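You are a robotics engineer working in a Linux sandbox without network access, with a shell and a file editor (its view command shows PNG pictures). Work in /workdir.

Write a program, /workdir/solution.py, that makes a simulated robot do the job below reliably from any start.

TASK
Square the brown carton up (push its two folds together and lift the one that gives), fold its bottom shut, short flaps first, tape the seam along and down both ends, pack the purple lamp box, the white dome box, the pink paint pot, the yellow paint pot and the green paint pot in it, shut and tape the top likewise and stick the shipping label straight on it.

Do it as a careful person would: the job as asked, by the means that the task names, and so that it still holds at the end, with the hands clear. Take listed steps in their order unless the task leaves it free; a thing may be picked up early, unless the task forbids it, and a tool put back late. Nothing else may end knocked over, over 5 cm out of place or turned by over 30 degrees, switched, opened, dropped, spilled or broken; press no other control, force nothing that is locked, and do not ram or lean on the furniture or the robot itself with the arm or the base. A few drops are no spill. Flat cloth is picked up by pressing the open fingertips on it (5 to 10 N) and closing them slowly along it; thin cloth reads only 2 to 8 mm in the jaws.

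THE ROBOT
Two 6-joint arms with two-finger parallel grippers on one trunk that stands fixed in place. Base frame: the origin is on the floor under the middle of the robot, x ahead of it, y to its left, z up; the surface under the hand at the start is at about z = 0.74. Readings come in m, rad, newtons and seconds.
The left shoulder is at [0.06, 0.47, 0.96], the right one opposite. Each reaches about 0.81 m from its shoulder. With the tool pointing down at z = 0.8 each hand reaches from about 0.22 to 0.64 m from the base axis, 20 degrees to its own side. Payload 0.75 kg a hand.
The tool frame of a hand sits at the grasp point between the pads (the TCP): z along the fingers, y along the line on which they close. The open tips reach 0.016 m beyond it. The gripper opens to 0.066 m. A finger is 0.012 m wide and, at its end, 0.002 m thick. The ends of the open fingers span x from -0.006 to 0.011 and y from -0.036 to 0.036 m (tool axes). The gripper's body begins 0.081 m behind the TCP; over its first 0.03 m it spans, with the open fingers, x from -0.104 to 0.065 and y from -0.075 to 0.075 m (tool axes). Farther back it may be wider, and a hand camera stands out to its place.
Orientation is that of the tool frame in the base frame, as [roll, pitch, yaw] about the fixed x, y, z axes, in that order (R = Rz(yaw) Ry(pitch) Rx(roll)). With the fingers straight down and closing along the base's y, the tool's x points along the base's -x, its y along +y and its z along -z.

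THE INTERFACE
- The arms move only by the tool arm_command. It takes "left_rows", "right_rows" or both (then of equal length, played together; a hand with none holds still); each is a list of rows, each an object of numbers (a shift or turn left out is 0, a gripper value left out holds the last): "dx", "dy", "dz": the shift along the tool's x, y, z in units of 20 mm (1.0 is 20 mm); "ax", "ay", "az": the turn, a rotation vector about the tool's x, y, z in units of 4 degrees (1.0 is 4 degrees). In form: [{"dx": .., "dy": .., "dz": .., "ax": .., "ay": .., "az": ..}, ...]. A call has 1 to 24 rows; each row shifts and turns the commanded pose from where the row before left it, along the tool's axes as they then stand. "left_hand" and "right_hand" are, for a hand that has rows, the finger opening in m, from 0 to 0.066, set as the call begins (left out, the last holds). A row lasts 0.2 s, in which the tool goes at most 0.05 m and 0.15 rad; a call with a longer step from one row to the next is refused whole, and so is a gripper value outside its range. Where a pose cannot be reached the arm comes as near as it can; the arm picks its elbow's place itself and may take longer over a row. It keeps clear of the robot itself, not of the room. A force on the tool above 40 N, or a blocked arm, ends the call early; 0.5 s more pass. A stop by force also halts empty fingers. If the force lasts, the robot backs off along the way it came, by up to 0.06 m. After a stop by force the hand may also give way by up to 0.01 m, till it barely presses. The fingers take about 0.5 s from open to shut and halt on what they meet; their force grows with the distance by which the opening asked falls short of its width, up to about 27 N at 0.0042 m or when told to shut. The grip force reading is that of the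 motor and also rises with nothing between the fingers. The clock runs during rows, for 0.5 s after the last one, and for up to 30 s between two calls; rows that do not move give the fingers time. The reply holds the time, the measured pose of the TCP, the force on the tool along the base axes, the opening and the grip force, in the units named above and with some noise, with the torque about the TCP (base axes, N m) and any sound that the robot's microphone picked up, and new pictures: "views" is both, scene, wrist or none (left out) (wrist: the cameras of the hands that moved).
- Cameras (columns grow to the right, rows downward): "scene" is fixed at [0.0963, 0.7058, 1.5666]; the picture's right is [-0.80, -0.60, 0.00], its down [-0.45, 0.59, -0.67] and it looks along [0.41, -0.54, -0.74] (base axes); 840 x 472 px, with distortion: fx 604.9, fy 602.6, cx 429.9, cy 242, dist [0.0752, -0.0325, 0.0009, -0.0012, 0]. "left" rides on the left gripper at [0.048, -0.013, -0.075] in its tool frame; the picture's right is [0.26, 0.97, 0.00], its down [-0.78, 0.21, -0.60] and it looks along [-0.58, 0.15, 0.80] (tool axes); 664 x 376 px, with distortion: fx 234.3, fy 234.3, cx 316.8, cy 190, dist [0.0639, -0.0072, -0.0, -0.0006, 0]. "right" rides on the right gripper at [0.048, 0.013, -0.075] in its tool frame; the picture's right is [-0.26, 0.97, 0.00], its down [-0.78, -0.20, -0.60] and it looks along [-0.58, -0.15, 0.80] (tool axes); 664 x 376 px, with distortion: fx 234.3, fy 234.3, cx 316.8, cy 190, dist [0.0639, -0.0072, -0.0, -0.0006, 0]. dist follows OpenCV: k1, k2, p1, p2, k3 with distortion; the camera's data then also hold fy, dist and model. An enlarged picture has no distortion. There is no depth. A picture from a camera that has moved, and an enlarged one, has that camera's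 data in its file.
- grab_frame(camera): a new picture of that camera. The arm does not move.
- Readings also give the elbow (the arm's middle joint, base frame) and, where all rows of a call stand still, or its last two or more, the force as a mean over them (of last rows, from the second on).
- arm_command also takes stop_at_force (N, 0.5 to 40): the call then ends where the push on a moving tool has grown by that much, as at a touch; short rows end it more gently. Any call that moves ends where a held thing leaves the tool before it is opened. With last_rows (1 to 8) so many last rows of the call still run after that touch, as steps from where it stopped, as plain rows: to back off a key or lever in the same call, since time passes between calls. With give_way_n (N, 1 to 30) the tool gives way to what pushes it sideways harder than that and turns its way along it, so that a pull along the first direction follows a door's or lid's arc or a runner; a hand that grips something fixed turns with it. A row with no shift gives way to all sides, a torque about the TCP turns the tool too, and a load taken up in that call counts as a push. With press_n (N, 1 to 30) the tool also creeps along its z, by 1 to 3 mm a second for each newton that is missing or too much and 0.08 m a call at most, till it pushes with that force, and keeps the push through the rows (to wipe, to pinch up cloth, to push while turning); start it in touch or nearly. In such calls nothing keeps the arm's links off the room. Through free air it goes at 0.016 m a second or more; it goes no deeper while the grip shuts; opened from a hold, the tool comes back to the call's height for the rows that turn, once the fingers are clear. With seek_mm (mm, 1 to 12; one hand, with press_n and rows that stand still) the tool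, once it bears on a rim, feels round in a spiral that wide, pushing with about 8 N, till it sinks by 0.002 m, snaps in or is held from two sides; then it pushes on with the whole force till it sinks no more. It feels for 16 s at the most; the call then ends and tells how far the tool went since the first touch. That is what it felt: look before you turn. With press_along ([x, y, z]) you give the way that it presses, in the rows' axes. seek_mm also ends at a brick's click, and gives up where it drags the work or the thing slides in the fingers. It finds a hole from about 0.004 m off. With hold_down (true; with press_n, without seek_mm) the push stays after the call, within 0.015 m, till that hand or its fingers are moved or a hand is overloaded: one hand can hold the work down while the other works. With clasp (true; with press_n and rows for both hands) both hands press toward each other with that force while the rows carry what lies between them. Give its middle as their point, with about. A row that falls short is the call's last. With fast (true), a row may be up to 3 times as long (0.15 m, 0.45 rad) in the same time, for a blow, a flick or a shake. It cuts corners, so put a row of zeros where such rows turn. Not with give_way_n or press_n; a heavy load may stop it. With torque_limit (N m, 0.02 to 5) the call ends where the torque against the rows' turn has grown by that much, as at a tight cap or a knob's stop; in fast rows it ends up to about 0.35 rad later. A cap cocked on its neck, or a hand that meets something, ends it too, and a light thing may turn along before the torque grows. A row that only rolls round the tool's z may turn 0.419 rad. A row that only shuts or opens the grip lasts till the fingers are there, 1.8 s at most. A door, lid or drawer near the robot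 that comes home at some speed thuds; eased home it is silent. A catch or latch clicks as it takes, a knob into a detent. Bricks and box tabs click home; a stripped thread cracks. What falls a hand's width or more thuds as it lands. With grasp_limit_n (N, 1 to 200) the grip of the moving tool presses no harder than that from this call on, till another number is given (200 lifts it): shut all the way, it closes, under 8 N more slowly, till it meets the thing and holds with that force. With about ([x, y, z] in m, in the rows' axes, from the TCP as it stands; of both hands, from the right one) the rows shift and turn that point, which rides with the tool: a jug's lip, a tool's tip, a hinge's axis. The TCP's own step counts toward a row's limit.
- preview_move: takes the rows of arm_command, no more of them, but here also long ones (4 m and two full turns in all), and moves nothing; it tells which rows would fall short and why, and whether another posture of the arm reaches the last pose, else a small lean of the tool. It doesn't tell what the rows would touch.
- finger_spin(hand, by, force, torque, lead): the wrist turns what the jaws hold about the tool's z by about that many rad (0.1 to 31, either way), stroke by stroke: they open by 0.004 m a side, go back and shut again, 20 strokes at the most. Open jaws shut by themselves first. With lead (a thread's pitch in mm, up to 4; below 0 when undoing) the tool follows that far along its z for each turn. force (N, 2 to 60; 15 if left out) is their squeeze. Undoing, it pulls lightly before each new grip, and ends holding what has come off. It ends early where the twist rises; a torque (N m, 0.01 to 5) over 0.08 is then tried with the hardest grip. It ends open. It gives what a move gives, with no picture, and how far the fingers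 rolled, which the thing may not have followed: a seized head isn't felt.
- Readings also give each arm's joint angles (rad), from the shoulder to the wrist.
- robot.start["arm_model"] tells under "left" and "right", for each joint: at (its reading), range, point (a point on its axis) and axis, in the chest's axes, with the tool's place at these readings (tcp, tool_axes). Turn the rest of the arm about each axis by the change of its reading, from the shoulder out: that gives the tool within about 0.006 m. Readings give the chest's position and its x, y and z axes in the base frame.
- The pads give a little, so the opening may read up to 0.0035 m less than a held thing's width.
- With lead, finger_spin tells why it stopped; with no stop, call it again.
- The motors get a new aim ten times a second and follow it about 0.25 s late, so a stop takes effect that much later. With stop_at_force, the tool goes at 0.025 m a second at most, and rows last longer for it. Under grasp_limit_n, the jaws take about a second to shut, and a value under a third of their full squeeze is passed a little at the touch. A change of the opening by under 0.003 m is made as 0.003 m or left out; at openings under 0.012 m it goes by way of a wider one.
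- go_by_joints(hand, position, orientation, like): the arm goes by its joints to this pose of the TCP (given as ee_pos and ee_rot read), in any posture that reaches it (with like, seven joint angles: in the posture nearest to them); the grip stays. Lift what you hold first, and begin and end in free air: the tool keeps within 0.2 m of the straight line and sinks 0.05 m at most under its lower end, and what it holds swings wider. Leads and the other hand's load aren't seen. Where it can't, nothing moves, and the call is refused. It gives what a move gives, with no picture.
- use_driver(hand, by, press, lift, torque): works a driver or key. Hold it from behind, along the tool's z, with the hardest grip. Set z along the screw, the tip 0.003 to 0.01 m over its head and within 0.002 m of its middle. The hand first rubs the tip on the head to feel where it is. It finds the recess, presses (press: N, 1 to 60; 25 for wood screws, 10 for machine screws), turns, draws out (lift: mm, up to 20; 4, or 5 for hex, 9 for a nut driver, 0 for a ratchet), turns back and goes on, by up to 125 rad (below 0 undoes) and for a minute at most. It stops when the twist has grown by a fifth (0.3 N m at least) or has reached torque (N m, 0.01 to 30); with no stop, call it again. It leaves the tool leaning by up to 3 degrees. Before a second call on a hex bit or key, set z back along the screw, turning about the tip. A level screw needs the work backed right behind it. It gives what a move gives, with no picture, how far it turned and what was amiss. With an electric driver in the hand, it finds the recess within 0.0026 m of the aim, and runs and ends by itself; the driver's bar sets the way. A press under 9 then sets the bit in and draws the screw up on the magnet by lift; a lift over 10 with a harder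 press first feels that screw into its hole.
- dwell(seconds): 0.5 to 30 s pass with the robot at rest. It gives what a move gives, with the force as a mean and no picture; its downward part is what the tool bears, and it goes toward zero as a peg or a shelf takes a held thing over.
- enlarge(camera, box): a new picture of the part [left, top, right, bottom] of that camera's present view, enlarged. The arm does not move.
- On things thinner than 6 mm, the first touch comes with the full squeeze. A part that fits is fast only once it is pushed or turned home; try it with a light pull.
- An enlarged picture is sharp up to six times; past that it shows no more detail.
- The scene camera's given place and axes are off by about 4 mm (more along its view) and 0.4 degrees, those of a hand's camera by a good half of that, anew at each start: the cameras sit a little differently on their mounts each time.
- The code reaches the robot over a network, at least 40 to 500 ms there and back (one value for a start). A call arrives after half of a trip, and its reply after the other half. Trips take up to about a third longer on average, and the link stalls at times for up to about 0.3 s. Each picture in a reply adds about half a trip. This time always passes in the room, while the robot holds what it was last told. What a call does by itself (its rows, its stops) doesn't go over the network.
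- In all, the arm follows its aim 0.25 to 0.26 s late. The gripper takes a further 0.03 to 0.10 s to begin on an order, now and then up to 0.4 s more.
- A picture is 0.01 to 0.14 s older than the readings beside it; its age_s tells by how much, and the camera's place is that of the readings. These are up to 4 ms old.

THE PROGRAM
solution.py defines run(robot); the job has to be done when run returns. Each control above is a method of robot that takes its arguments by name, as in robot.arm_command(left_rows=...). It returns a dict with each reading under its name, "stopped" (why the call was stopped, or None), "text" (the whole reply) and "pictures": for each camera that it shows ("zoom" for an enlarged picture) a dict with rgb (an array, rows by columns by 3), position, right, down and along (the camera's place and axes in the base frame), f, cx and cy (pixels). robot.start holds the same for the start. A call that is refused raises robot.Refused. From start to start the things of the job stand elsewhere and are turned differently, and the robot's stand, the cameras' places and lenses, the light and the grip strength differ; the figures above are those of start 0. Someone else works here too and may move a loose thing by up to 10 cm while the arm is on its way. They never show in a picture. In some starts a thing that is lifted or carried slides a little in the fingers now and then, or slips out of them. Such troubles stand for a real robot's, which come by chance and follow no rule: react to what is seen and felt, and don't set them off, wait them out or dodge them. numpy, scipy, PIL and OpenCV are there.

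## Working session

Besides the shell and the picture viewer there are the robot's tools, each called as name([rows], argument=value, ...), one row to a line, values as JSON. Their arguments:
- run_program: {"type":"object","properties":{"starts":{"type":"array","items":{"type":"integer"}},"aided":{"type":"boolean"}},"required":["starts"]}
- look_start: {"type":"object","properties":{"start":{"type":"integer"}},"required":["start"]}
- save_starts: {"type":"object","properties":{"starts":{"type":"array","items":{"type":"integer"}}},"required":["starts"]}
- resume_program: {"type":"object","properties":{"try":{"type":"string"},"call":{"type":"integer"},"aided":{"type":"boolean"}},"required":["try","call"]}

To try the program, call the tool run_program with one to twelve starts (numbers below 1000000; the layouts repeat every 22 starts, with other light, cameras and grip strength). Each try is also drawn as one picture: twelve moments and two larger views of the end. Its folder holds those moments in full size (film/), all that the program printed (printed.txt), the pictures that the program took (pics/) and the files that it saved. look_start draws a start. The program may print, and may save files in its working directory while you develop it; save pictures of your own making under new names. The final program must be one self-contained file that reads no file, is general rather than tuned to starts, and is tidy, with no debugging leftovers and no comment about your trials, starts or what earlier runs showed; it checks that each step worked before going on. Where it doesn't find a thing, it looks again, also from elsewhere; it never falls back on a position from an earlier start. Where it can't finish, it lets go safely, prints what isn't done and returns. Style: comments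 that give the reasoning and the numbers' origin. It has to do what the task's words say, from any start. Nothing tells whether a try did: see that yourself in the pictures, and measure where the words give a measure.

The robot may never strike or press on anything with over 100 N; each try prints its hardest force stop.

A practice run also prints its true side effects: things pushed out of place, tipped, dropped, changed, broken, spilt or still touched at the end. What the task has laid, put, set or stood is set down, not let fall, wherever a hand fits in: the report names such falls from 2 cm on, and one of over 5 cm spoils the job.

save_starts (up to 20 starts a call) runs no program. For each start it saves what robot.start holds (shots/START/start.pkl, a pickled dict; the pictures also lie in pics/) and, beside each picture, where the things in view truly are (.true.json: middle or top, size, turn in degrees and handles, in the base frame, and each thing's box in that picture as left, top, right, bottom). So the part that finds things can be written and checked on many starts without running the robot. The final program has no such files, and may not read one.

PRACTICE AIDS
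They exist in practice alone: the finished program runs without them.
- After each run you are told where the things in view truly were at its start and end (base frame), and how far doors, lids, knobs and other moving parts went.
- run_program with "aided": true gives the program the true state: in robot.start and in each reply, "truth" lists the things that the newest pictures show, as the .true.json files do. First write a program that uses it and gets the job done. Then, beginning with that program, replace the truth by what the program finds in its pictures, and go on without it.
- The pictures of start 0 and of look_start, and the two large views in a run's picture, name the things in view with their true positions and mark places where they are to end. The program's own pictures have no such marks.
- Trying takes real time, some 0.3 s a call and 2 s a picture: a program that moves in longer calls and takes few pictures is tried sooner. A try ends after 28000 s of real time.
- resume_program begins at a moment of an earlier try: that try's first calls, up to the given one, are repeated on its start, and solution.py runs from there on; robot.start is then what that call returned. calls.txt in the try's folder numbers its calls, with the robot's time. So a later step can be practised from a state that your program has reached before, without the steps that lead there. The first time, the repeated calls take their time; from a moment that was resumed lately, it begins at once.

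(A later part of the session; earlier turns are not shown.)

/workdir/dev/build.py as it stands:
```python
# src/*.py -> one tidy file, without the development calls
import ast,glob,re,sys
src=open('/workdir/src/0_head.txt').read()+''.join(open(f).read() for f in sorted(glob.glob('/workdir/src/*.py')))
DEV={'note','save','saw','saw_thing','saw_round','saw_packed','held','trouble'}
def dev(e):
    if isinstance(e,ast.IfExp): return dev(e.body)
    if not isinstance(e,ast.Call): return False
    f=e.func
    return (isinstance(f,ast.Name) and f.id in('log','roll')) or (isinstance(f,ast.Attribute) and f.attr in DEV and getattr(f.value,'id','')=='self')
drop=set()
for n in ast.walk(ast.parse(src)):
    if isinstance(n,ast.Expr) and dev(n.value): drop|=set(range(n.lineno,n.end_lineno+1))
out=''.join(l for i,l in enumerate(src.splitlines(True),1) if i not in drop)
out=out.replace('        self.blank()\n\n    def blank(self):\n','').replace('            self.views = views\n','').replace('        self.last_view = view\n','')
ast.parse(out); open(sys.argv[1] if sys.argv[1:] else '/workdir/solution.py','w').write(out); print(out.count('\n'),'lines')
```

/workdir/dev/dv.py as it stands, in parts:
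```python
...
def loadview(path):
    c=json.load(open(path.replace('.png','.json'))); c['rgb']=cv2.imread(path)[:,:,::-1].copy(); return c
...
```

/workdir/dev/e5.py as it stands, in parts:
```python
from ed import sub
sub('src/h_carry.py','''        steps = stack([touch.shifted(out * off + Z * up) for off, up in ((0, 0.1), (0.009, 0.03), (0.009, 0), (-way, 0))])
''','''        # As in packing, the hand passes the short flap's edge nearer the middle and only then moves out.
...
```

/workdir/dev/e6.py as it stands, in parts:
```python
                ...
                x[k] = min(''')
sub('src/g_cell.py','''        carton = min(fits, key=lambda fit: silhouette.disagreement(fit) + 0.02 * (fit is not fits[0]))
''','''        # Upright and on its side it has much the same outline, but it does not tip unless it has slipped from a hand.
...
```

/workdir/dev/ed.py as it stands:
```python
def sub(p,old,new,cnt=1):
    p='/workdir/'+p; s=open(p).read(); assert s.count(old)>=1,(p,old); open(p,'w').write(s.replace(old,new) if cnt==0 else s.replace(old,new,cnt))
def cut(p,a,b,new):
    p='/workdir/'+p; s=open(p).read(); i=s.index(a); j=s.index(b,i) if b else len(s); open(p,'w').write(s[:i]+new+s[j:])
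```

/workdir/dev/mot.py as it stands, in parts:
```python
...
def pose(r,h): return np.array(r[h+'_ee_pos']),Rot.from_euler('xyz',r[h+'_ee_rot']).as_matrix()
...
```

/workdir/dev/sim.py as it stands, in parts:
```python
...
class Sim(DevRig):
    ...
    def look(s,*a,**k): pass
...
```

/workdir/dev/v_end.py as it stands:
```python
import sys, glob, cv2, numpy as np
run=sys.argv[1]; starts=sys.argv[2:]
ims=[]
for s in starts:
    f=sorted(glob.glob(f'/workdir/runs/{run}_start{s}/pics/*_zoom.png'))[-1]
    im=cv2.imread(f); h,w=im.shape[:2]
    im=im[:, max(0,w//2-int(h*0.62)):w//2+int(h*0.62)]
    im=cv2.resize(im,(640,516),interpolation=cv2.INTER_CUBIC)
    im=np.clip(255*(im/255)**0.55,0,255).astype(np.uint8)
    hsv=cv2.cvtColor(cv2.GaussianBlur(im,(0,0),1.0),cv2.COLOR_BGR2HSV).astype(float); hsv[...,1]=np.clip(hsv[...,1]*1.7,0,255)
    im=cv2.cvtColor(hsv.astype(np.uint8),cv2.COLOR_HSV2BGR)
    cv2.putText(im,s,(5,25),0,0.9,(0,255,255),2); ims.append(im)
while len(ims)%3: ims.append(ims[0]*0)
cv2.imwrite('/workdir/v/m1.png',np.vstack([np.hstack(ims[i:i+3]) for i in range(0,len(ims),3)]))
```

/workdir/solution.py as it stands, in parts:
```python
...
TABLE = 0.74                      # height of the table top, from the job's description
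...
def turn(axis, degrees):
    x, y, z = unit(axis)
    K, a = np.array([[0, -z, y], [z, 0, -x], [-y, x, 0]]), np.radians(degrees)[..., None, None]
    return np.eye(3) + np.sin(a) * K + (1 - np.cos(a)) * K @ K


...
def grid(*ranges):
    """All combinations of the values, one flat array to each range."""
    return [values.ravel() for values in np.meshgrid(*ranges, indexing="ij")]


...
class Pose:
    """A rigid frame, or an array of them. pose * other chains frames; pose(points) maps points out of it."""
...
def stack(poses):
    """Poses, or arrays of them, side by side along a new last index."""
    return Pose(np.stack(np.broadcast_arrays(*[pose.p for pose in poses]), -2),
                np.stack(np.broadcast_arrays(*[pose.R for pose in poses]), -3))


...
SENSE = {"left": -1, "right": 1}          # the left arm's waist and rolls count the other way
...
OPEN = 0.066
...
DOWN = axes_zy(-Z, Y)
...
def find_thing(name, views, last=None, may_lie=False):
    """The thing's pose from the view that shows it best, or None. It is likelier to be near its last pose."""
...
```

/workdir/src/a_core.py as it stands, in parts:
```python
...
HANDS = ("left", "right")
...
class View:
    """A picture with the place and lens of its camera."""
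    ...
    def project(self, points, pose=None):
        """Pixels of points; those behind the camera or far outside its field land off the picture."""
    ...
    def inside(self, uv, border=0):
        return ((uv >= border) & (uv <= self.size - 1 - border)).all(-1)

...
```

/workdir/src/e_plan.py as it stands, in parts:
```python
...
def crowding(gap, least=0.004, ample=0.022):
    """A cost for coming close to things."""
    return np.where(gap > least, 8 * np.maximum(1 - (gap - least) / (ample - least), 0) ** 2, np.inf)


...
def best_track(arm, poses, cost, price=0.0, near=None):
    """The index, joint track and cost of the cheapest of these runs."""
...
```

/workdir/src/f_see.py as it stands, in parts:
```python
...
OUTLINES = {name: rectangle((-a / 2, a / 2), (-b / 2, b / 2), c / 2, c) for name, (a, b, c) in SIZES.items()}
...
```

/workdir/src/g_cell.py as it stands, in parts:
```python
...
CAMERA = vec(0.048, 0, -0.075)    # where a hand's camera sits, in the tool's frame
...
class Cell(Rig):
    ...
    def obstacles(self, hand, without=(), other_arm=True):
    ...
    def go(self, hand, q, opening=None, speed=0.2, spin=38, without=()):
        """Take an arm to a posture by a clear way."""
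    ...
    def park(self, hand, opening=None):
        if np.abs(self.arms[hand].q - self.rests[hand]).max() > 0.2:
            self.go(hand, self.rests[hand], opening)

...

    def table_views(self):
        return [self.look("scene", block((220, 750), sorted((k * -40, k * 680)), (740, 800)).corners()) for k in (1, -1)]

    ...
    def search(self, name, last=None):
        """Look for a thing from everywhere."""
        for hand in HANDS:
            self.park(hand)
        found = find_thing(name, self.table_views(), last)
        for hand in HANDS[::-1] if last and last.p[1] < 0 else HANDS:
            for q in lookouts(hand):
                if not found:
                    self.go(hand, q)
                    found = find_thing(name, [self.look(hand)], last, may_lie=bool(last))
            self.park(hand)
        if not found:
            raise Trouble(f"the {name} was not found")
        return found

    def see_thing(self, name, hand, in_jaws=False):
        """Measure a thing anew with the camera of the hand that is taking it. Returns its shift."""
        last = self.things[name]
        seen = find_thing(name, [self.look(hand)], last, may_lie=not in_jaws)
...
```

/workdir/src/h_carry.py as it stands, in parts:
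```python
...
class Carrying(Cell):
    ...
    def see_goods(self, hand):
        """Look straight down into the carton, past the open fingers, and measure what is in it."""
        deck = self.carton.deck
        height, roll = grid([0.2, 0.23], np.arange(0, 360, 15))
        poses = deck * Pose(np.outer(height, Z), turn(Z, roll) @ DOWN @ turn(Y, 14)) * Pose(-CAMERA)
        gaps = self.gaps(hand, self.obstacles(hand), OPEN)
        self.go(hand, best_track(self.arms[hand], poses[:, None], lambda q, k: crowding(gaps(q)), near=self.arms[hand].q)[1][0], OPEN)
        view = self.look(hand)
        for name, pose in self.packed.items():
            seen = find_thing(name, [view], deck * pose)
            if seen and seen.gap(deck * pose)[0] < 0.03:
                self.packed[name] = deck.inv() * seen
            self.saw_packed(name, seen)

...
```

View /workdir/v/m2.png

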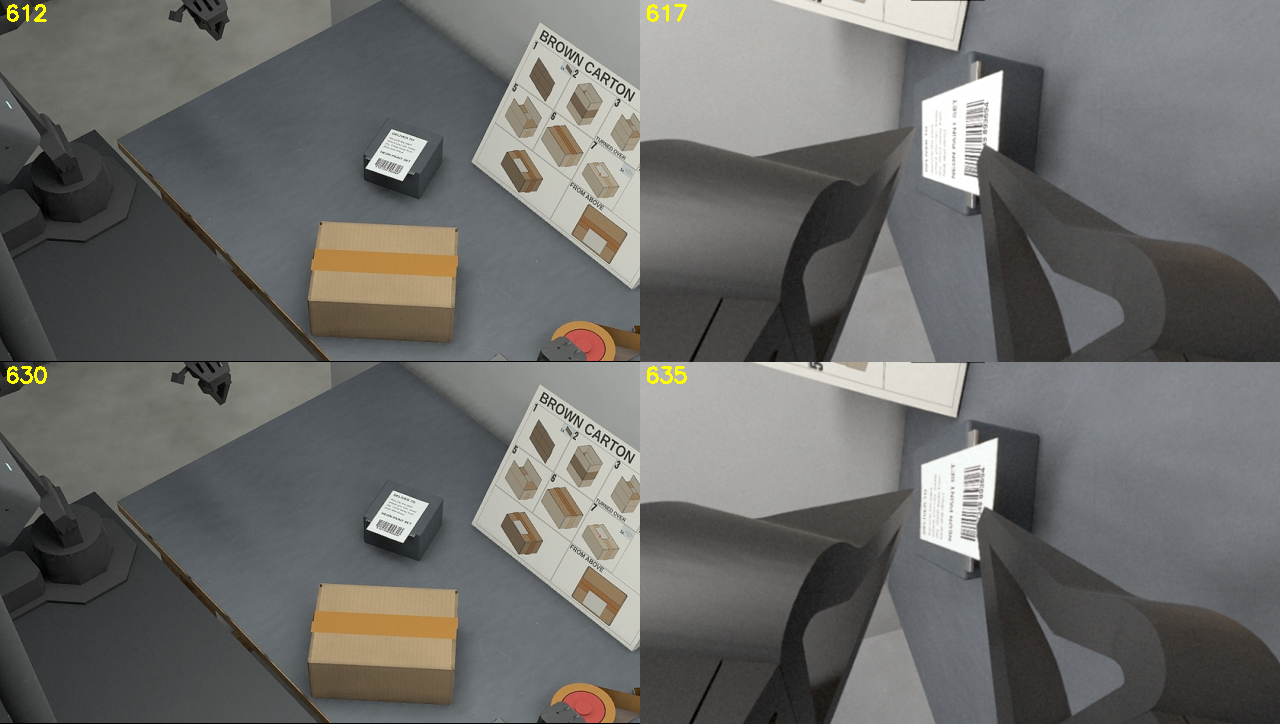

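View /workdir/v/m1.png

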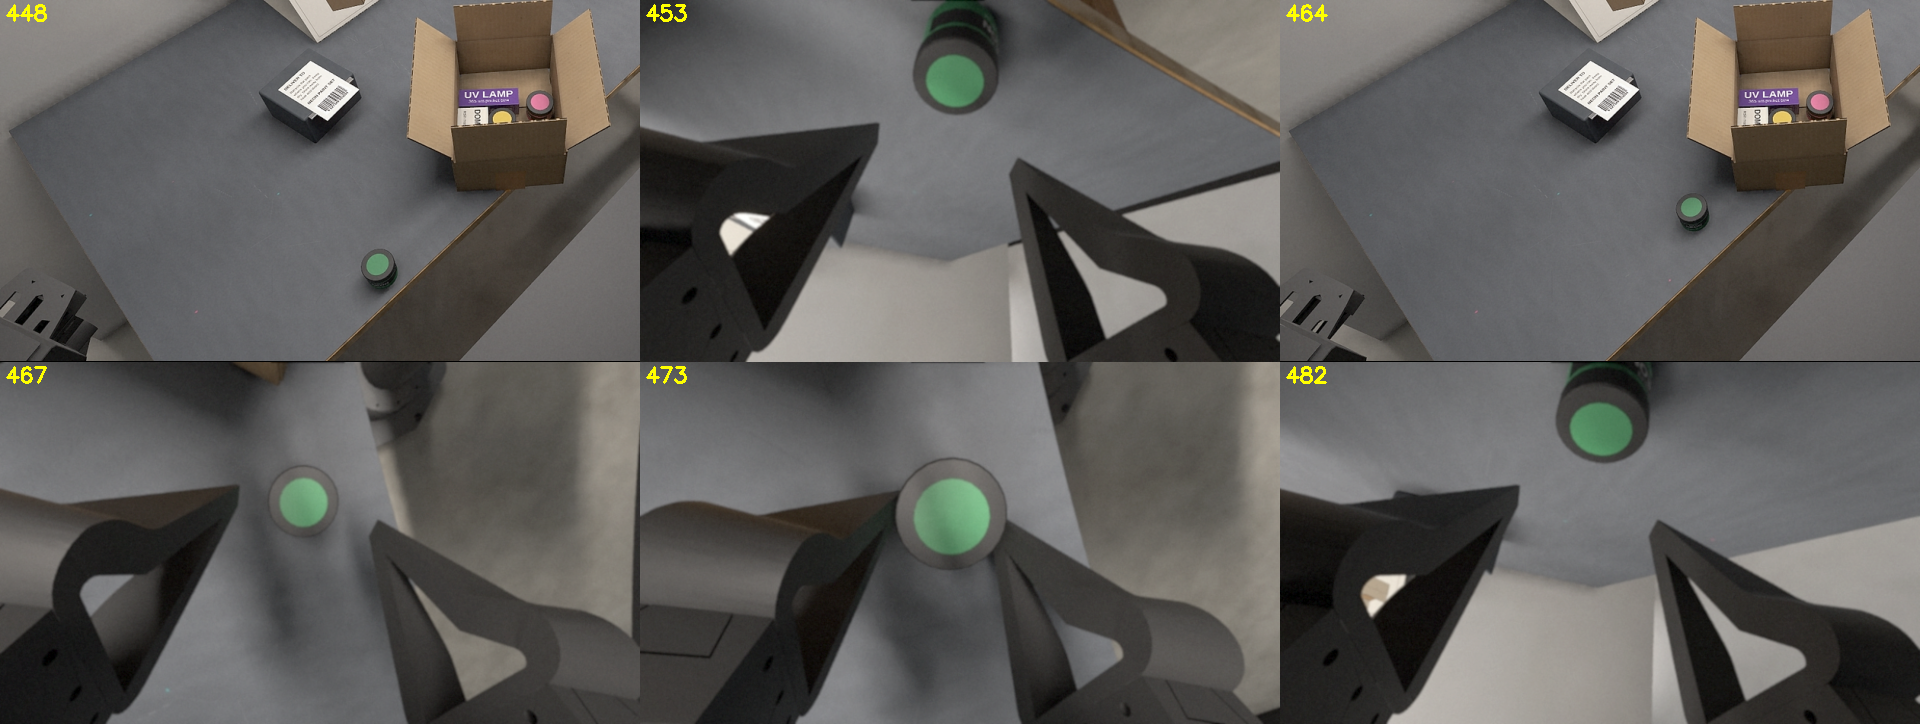

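```bash
cd /workdir/dev; cat > /tmp/e1.py <<'E'
from ed import sub
sub('src/g_cell.py', '''    def table_views(self):
''', '''    def look_down(self, hand, place, heights):
        """A picture from straight above a place, past the open fingers."""
        height, roll = grid(heights, np.arange(0, 360, 15))
        poses = place * Pose(np.outer(height, Z), turn(Z, roll) @ DOWN @ turn(Y, 14)) * Pose(-CAMERA)
        gaps = self.gaps(hand, self.obstacles(hand), OPEN)
        self.go(hand, best_track(self.arms[hand], poses[:, None], lambda q, k: crowding(gaps(q)), near=self.arms[hand].q)[1][0], OPEN)
        return self.look(hand)

    def table_views(self):
''')
sub('src/g_cell.py', '''        """Look for a thing from everywhere."""
''', '''        """Look for a thing from everywhere, and in the end from straight above each part of the table, the likeliest first."""
''')
sub('src/g_cell.py', '''                    found = find_thing(name, [self.look(hand)], last, may_lie=bool(last))
            self.park(hand)
''', '''                    found = find_thing(name, [self.look(hand)], last, may_lie=bool(last))
            # From 0.33 m up, the picture shows 0.16 m of the table clear of the fingers, so these looks overlap.
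            spots = np.stack(grid(np.arange(0.27, 0.61, 0.11), np.arange(0.18, 0.63, 0.11) * -SENSE[hand], [TABLE]), -1)
            for spot in sorted(spots, key=lambda spot: np.linalg.norm(spot - last.p) if last else spot[0]):
                if not found:
                    with suppress(Trouble):
                        found = find_thing(name, [self.look_down(hand, Pose(spot), (0.33, 0.36))], last, may_lie=bool(last))
            self.park(hand)
''')
sub('src/h_carry.py', '''        """Look straight down into the carton, past the open fingers, and measure what is in it."""
        deck = self.carton.deck
        height, roll = grid([0.2, 0.23], np.arange(0, 360, 15))
        poses = deck * Pose(np.outer(height, Z), turn(Z, roll) @ DOWN @ turn(Y, 14)) * Pose(-CAMERA)
        gaps = self.gaps(hand, self.obstacles(hand), OPEN)
        self.go(hand, best_track(self.arms[hand], poses[:, None], lambda q, k: crowding(gaps(q)), near=self.arms[hand].q)[1][0], OPEN)
        view = self.look(hand)
''', '''        """Look down into the carton and measure what is in it."""
        deck = self.carton.deck
        view = self.look_down(hand, deck, (0.2, 0.23))
''')
E
PYTHONPATH=. python /tmp/e1.py; cd ..; python dev/build.py /tmp/new.py; diff solution.py /tmp/new.py; cat dev/sim.py | head -80; cat dev/t_all.py; sed -n '/^def best_track/,/^def route/p' src/e_plan.py
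```

```text
2705 lines
1420a1421,1428
>     def look_down(self, hand, place, heights):
>         """A picture from straight above a place, past the open fingers."""
>         height, roll = grid(heights, np.arange(0, 360, 15))
>         poses = place * Pose(np.outer(height, Z), turn(Z, roll) @ DOWN @ turn(Y, 14)) * Pose(-CAMERA)
>         gaps = self.gaps(hand, self.obstacles(hand), OPEN)
>         self.go(hand, best_track(self.arms[hand], poses[:, None], lambda q, k: crowding(gaps(q)), near=self.arms[hand].q)[1][0], OPEN)
>         return self.look(hand)
> 
1527c1535
<         """Look for a thing from everywhere."""
---
>         """Look for a thing from everywhere, and in the end from straight above each part of the table, the likeliest first."""
1535a1544,1549
>             # From 0.33 m up, the picture shows 0.16 m of the table clear of the fingers, so these looks overlap.
>             spots = np.stack(grid(np.arange(0.27, 0.61, 0.11), np.arange(0.18, 0.63, 0.11) * -SENSE[hand], [TABLE]), -1)
>             for spot in sorted(spots, key=lambda spot: np.linalg.norm(spot - last.p) if last else spot[0]):
>                 if not found:
>                     with suppress(Trouble):
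>                         found = find_thing(name, [self.look_down(hand, Pose(spot), (0.33, 0.36))], last, may_lie=bool(last))
1732c1746
<         """Look straight down into the carton, past the open fingers, and measure what is in it."""
---
>         """Look down into the carton and measure what is in it."""
1734,1738c1748
<         height, roll = grid([0.2, 0.23], np.arange(0, 360, 15))
<         poses = deck * Pose(np.outer(height, Z), turn(Z, roll) @ DOWN @ turn(Y, 14)) * Pose(-CAMERA)
<         gaps = self.gaps(hand, self.obstacles(hand), OPEN)
<         self.go(hand, best_track(self.arms[hand], poses[:, None], lambda q, k: crowding(gaps(q)), near=self.arms[hand].q)[1][0], OPEN)
<         view = self.look(hand)
---
>         view = self.look_down(hand, deck, (0.2, 0.23))
# the job with no robot: arms go where they are told, things are where they are believed
import sys,os; sys.path.insert(0,'/workdir/dev'); os.makedirs('/tmp/dry',exist_ok=True); os.chdir('/tmp/dry')
import dv
from dv import *
LAY=pickle.load(open('/workdir/st/layouts.pkl','rb'))
class Sim(DevRig):
    def __init__(s,k):
        L=LAY[k]; s.T={}; s.heard=''; s.n=0; s.rows=0; s.trail=[]; s.halt=True; s.arms={h:Arm(h) for h in HANDS}; s.left,s.right=s.arms['left'],s.arms['right']
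        s.scene=View({**L['eye'],'rgb':np.zeros((472,840,3),np.uint8)}); s.scene_fix=Pose(); s.blank(); s.reply={'clock':0}
        s.rests={h:s.resting(h) for h in HANDS}
        for h,a in s.arms.items(): a.q=s.rests[h]; a.sent=a.aim; a.width=OPEN
        s.call('x'); s.things={n:Pose(*p) for n,p in L['things'].items()}; s.carton=flat_carton(*L['flat']); s.bound_table()
    def call(s,name,**a):
        for h in HANDS:
            s.reply[h+'_joint angles']=np.insert(s.arms[h].q,2,0); s.reply[h+'_width']=s.arms[h].width; s.reply[h+'_force']=0
        s.rows+=len(a.get('left_rows',a.get('right_rows',[]))); s.n+=1; s.reply.update(stopped=None,text=''); s.heard+='rip'+(' snap' if getattr(s,'stop',None) and s.stop[3]<0 and s.stop[2]<-50 else ''); return s.reply
    def note(s,*a): pass
    def save(s,*a): pass
    def see_carton(s,*a,**k): pass
    def confirm_carton(s): pass
    def held(s,*a): pass
    def has(s,*a): return True
    def pinches(s,*a): pass
    def see_gun(s,*a,**k): pass
    def pry(s): return getattr(s,'PRY',25) if s.stop[0]>0.125 and s.levered<0 and (s.stop[3] or s.stop[2]<-43 and s.stop[1]<-0.02) else 0
    def feel_table(s,*a): return dict.fromkeys(HANDS,0.0)
    def look_round(s): [s.park(h) for h in HANDS]
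    def bear(s,*a,**k): return (Squaring.bear(s,*a,**k),0.41-0.01*(a[0][-1][0]==21))[1]
    def play(s,tracks,*a,**k):
        for h,t in tracks.items(): s.trail+=[(getattr(s,'k',0),h,q,s.arms[h].width,s.arms[h].load) for q in t[::2]]
        return Rig.play(s,tracks,*a,**k)
    def at(s,hand): return forward(hand,getattr(s,'rest_on',{}).get(hand,s.joints(hand)))
    def see_thing(s,*a,**k): return Pose()
    def look(s,*a,**k): pass
dv.likeness=lambda *a:None
dv.contrast=lambda v,i,o,poses,w:1-np.linalg.norm(poses.p-poses.p.mean(0),axis=1)
dv.snap=dv.roll=lambda *a,**k:None
dv.find_thing=lambda n,v,last=None:last if n=="label" and last.p[2]>0.83 else None
Arm.pressing=lambda s,q,*a:q
def plot(g,extra=(),txt=''):
    im=np.full((300,520,3),255,np.uint8); P=lambda p:(int((0.7-p[1])*370),int((0.9-p[0])*370))
    for x in np.arange(0.2,0.81,0.1): cv2.line(im,P((x,-0.7)),P((x,0.7)),(225,225,225),1)
    for y in np.arange(-0.6,0.61,0.1): cv2.line(im,P((0.1,y)),P((0.9,y)),(225,225,225) if abs(y)>.01 else (150,150,150),1)
    cv2.line(im,P((g.edge,-0.7)),P((g.edge,0.7)),(255,150,150),1)
    def draw(slabs,col):
        for b in slabs: cv2.polylines(im,[cv2.convexHull(np.array([P(c) for c in b.corners()]))],True,col,1)
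    for slabs,col in extra: draw(slabs,col)
    C={'pink':(255,100,160),'yellow':(220,190,0),'green':(0,150,0),'lamp':(130,0,200),'dome':(0,150,200),'gun':(255,0,0)}
    for n,p in g.things.items(): draw(placed(p,PARTS[n]),C.get(n,(0,0,0)))
    draw(g.carton.slabs(),(170,120,60)); cv2.putText(im,txt,(5,20),0,0.55,(0,0,0),1); cv2.rectangle(im,(0,0),(519,299),(0,0,0)); return im
def from_state(path):
    open('log.txt','w'); g=Sim(3); st=pickle.load(open(path if path[0]=='/' else '/workdir/runs/'+path,'rb')); rep=g.reply; g.__dict__.update(st); g.reply=rep; SHOULDER.update(st['shoulder']); g.T={}; g.halt=True; g.call('x'); return g
def tail(*keys): print(''.join(l[:200].rstrip()+'\n' for l in open('log.txt') if l.strip().startswith(keys)),end='')
from sim import *
import faulthandler; faulthandler.dump_traceback_later(int(os.environ.get("TO",500)),exit=True)
import traceback
os.makedirs(f'/tmp/dry/{os.getpid()}',exist_ok=True); os.chdir(f'/tmp/dry/{os.getpid()}')
ks=[int(a) for a in sys.argv[1:]] or range(20)
for k in ks:
    open('log.txt','w'); g=Sim(k); t0=time.time(); msg='ok'
    try: work(g)
    except (RuntimeError,Trouble) as e: msg=f'step {g.k} '+[l for l in open('log.txt') if l.startswith('TROUBLE')][-1].strip()
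    L=open('log.txt').read(); open(f'/tmp/dry/log{k}.txt','w').write(L); L=L.splitlines()
    pickle.dump((g.trail,g.edge),open(f'/tmp/dry/trail{k}.pkl','wb'))
    print(k,msg,g.n,'calls',round(g.rows*0.2),'s',f'{time.time()-t0:.0f}s',[l.split()[1] for l in L if l.startswith('clear')],
      'stand',[l.split()[1][0]+l.split()[2][:4] for l in L if l.startswith('stand')],'lay',[l.split()[2][0]+l.split()[3][:4] for l in L if l.startswith('lay down')],
      'flap',[round(float(l.split()[3])) for l in L if l.startswith('flap')],'hold',[round(float(l.split()[1])) for l in L if l.startswith('hold')],flush=True)
def best_track(arm, poses, cost, price=0.0, near=None):
    """The index, joint track and cost of the cheapest of these runs."""
    tracks, costs = all_tracks(arm, poses, cost, price, near)
    best = np.argmin(costs)
    if not np.isfinite(costs[best]):
        raise NoRoom(f"the {arm.hand} hand finds no room")
    return best, tracks[best], costs[best]


def best_chain(arm, stages, keep=2500):
    """The cheapest smooth track that takes one of the poses of each stage, and its dearest step.

    A stage is an array of poses, their prices and a function that prices postures."""
    layers = []
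    for poses, price, cost in stages:
        q = inverse(arm.hand, poses.p, poses.R).reshape(-1, 6)
        own = strain(arm, q) + np.resize(price, len(q))
        alive = np.isfinite(own)
        q, own = q[alive], own[alive] + (cost(q[alive]) if alive.any() else 0)
        kept = np.argsort(own)[:min(keep, np.isfinite(own).sum())]
        if len(kept) == 0:
            raise NoRoom(f"the {arm.hand} hand finds no room")
        q, own, total, source = q[kept], own[kept], own[kept], None
        if layers:
            leap = cdist(q, layers[-1][0], "sqeuclidean")
            ways = layers[-1][2] + np.where((leap < 0.8) & (np.outer(q[:, 4], layers[-1][0][:, 4]) > 0), 6 * leap, np.inf)
            total, source = own + ways.min(1), ways.argmin(1)
        layers.append((q, own, total, source))
    best, track, dearest = np.argmin(layers[-1][2]), [], 0
    if not np.isfinite(layers[-1][2][best]):
        raise NoRoom(f"the {arm.hand} hand finds no smooth way")
    for q, own, _, source in layers[::-1]:
        track.insert(0, q[best])
        dearest, best = max(dearest, own[best]), None if source is None else source[best]
    return np.array(track), dearest


RANDOM = np.random.default_rng(0)


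def route(arm, goal, gaps, plain=True):
```

```bash
cd /workdir; cat > dev/t_search.py <<'E'
from sim import *
import json
cams={}
for hand,f in (('right','048_right'),('left','054_left')):
    c=loadview(f'/workdir/runs/105_start105/pics/{f}.png'); cams[hand]=c
# finger masks: dark in every hand picture of the search
masks={}
for hand in HANDS:
    ims=[cv2.imread(f).max(2) for f in sorted(glob.glob(f'/workdir/runs/105_start105/pics/*_{hand}.png'))[1:]]
    ims=np.array(ims,float); m=(np.percentile(ims,85,axis=0)<95).astype(np.uint8)
    m=cv2.morphologyEx(m,cv2.MORPH_OPEN,np.ones((7,7))); m[:100]=0; masks[hand]=cv2.dilate(m,np.ones((9,9)))
cv2.imwrite('/workdir/v/m2.png',np.hstack([masks[h]*255 for h in HANDS]))
AX={'left':np.c_[[0.26,0.97,0],[-0.78,0.21,-0.6],[-0.58,0.15,0.8]],'right':np.c_[[-0.26,0.97,0],[-0.78,-0.2,-0.6],[-0.58,-0.15,0.8]]}
out=[]
for k in map(int,sys.argv[1:]):
    open('log.txt','w'); g=Sim(k); views=[]
    def look(hand,around=None):
        if hand=='scene': return None
        v=View(cams[hand]); v.pose=g.arms[hand].aim*Pose((0.048,0.013*SENSE[hand],-0.075),Rotation.from_matrix(AX[hand]).as_matrix()); views.append((hand,v))
    g.look=look; t0=time.time()
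    try: g.search('lamp',g.things['lamp'])
    except Trouble as e: print(e)
    x,y=grid(np.arange(0.22,0.7,0.02),np.arange(-0.7,0.71,0.02)); n=np.full(len(x),99)
    for yaw in (0,45,90,135):
        P=Pose(np.c_[x,y,0*x+0.756],turn(Z,yaw))[:,None](OUTLINES['lamp'][:,:3]); cnt=np.zeros(len(x),int)
        for hand,v in views:
            uv=v.project(P.reshape(-1,3)); ok=v.inside(uv,3); ij=np.clip(uv,0,v.size-1).astype(int); ok&=masks[hand][ij[:,1],ij[:,0]]==0
            near=np.linalg.norm(np.c_[x,y]-v.pose.p[:2],axis=1)<0.3
            cnt+=(ok.reshape(len(x),-1).mean(1)>0.85)&near
        n=np.minimum(n,cnt)
    print(k,len(views),'views',g.n,'calls',round(g.rows*0.2),'s',round(time.time()-t0),'s cpu')
    for row in n.reshape(24,-1)[::-2]: print(''.join(str(min(9,v)) if v else '.' for v in row[::-1]))
E
python dev/t_search.py 3 11
```

```text
Traceback (most recent call last):
  File "/workdir/dev/t_search.py", line 21, in <module>
    try: g.search('lamp',g.things['lamp'])
         ~~~~~~~~^^^^^^^^^^^^^^^^^^^^^^^^^
  File "/workdir/src/g_cell.py", line 266, in search
    found = find_thing(name, [self.look(hand)], last, may_lie=bool(last))
TypeError: <lambda>() got an unexpected keyword argument 'may_lie'
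```

```bash
cd /workdir; sed -i 's/^cams={}/dv.find_thing=lambda *a,**k:None\ncams={}/' dev/t_search.py; python dev/t_search.py 3 11
```

```text
the lamp was not found
3 44 views 48 calls 77 s 3 s cpu
.................11...........................1.12121111..132.......121
......111..11111.1211...11..............1....2111121211.1331.111112211.
..111111222233334341111111111111........111122112221444345222222222111.
.11111122113456567644332223211211.....1121123424454456878653223332111..
.122235444555568788765533333222221121112332344456666899998656675532221.
11223456678799989997655433232212232223332233344467778999999999997443222
12345666776899999998866644322121112222112332345566669999999999999766541
3344678989999999999986665643211...122...1223346765689999999999999997863
244566698888999999977754333432...........222222556668999999999999999984
2245579998999999887455665454321..........122323675558999999989999988774
3344468988999999855455544465432.........1122323566668988888666799877765
2256667999868886544334543455222.........1112243476657677754344556667653
the lamp was not found
11 44 views 48 calls 76 s 3 s cpu
.................11.............................11.1212111111....21....
......111..11111.1211...11.1.................111..3322214221.122211111.
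..1111112222233343411111111111...........111111222214455322222321221111
.11111122113454467544332223221111.....11111222334334578554443332222121.
.1222354445555676876555443332221111211112222336544455788755455554444411
11223456678799999986555434232112232223321123355445456877656566669776662
12345666776899999997765555322111112222112221466445667888877789999878764
3344678999999999999875665654111...122.112224566665579988898999999997774
244566799999999998967554233421......11111.23333444567899999987997777875
2245579997999999987544564344221...1111112223333354457799999977778555565
3344468988899998745345534455322....111122223333345567999999986554433334
2256667999868886444434554455211......1211123322345677899999876543222232
```

```bash
cd /workdir; sed -i 's/From 0.33 m up, the picture shows 0.16 m of the table clear of the fingers, so these looks overlap./From 0.33 m up, a strip of the table 0.12 m wide shows beyond the fingers, so these looks overlap./' src/g_cell.py; python dev/v_end.py 105 106 107 108 109 110 111 112 113 114 115 116
```

```text
(no output)
```

View /workdir/v/m1.png

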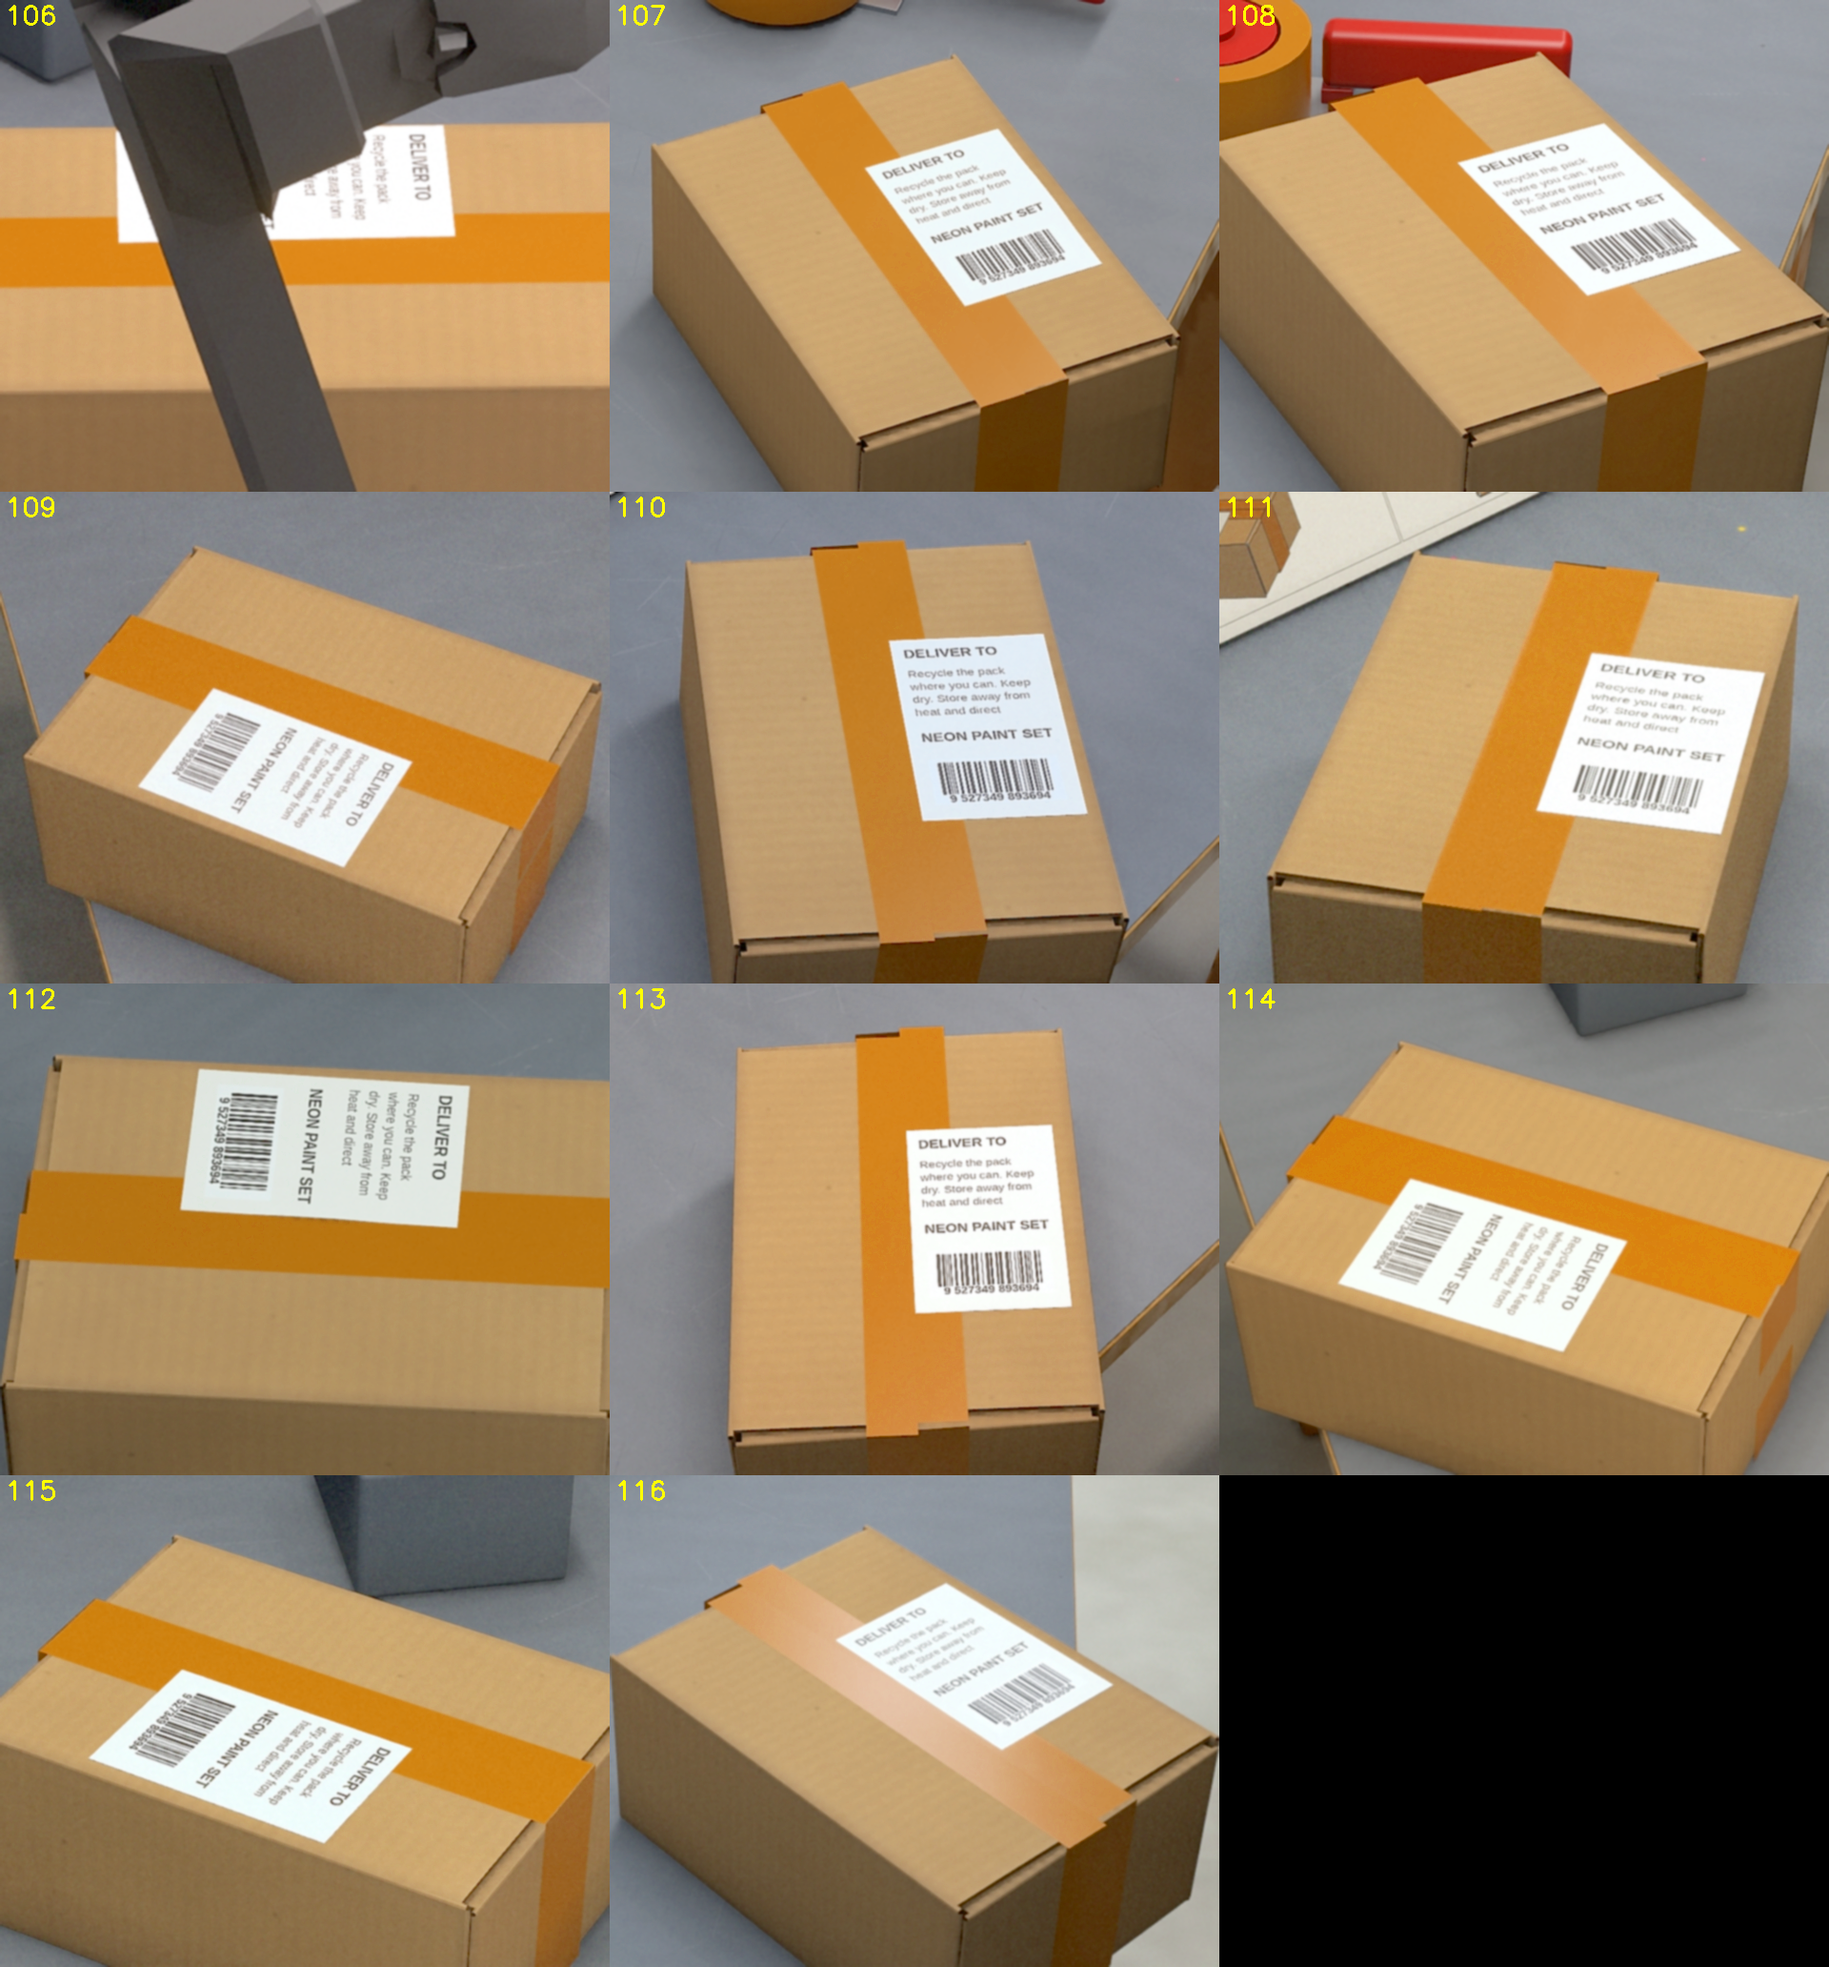

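```bash
cd /workdir; L=$(for d in runs/10[0-3]_start* runs/105_start106 runs/105_start112; do grep -l "packed, taped" $d/printed.txt 2>/dev/null | cut -d/ -f2; done); echo $L; grep -h "^label (" runs/09[5-9]_start*/log.txt runs/10[0-2]_start*/log.txt 2>/dev/null | cut -c1-110; python dev/v_ortho.py $L
```

```text
101_start59 101_start61 101_start62 101_start70 101_start71 101_start72 101_start74 101_start76 101_start77 103_start81 103_start84 103_start86 103_start87 103_start88 103_start89 103_start90 103_start91 103_start92 105_start106 105_start112
label (array([ 3., 44.,  1.]), (np.float64(0.0032474340394536053), np.float64(0.43772817271139297)))
label (array([ 4., 49.,  1.]), (np.float64(0.006670832032063173), np.float64(1.5222174809942401)))
label (array([ 2., 43.,  1.]), (np.float64(0.0016193051245773698), np.float64(0.8942046576677153)))
label (array([ 5., 45.,  1.]), (np.float64(0.005385164807134509), np.float64(0.1244707458282147)))
label (array([ 7., 40.,  1.]), (np.float64(0.007826237921249264), np.float64(0.7695789912243057)))
label (array([ 5., 40.,  1.]), (np.float64(0.00582953089180127), np.float64(0.1304180665524391)))
label (array([ 2., 42.,  1.]), (np.float64(0.0020615528128088323), np.float64(0.27652864575352915)))
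label (array([ -4., -42.,   1.]), (np.float64(0.004031128874149278), np.float64(3.010159428744715)))
label (array([-3., 43.,  1.]), (np.float64(0.003201562118716422), np.float64(0.4605560285361892)))
label (array([ 1., 43.,  1.]), (np.float64(0.0009324984712416948), np.float64(0.3079437066197184)))
label (array([ 8., 43.,  1.]), (np.float64(0.0076741801383705096), np.float64(0.05473108931118034)))
label (array([ 4., 45.,  1.]), (np.float64(0.004099458936692659), np.float64(0.011077380986400364)))
label (array([ 4., 42.,  1.]), (np.float64(0.0036055512754639926), np.float64(0.33982147853676864)))
label (array([ 6., 45.,  1.]), (np.float64(0.00604152298679729), np.float64(0.7841216198628355)))
label (array([ -1., -46.,   1.]), (np.float64(0.0033541019662496874), np.float64(1.7097035010633703)))
label (array([ 6., 41.,  1.]), (np.float64(0.006855253081790856), np.float64(0.014223189899225984)))
label (array([  0., -39.,   1.]), (np.float64(0.003950236513633987), np.float64(1.463644462375998)))
label (array([ 7., 40.,  1.]), (np.float64(0.007158910531638176), np.float64(0.21363858258901605)))
label (array([ 3., 45.,  1.]), (np.float64(0.0039725171358978096), np.float64(0.40855052597237257)))
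label (array([ 6., 39.,  1.]), (np.float64(0.007697977211903378), np.float64(0.9388340673380672)))
label (array([ 7., 44.,  1.]), (np.float64(0.0068007352543677235), np.float64(0.46343425094104035)))
label (array([12., 42.,  1.]), (np.float64(0.012020815280171314), np.float64(0.3107883045805856)))
label (array([  7., -42.,   1.]), (np.float64(0.007500000000000002), np.float64(1.0076473777523234)))
label (array([11., 42.,  1.]), (np.float64(0.010746118955674165), np.float64(0.04548461854374988)))
label (array([11., 41.,  1.]), (np.float64(0.011402824010488212), np.float64(0.3415514020358782)))
```

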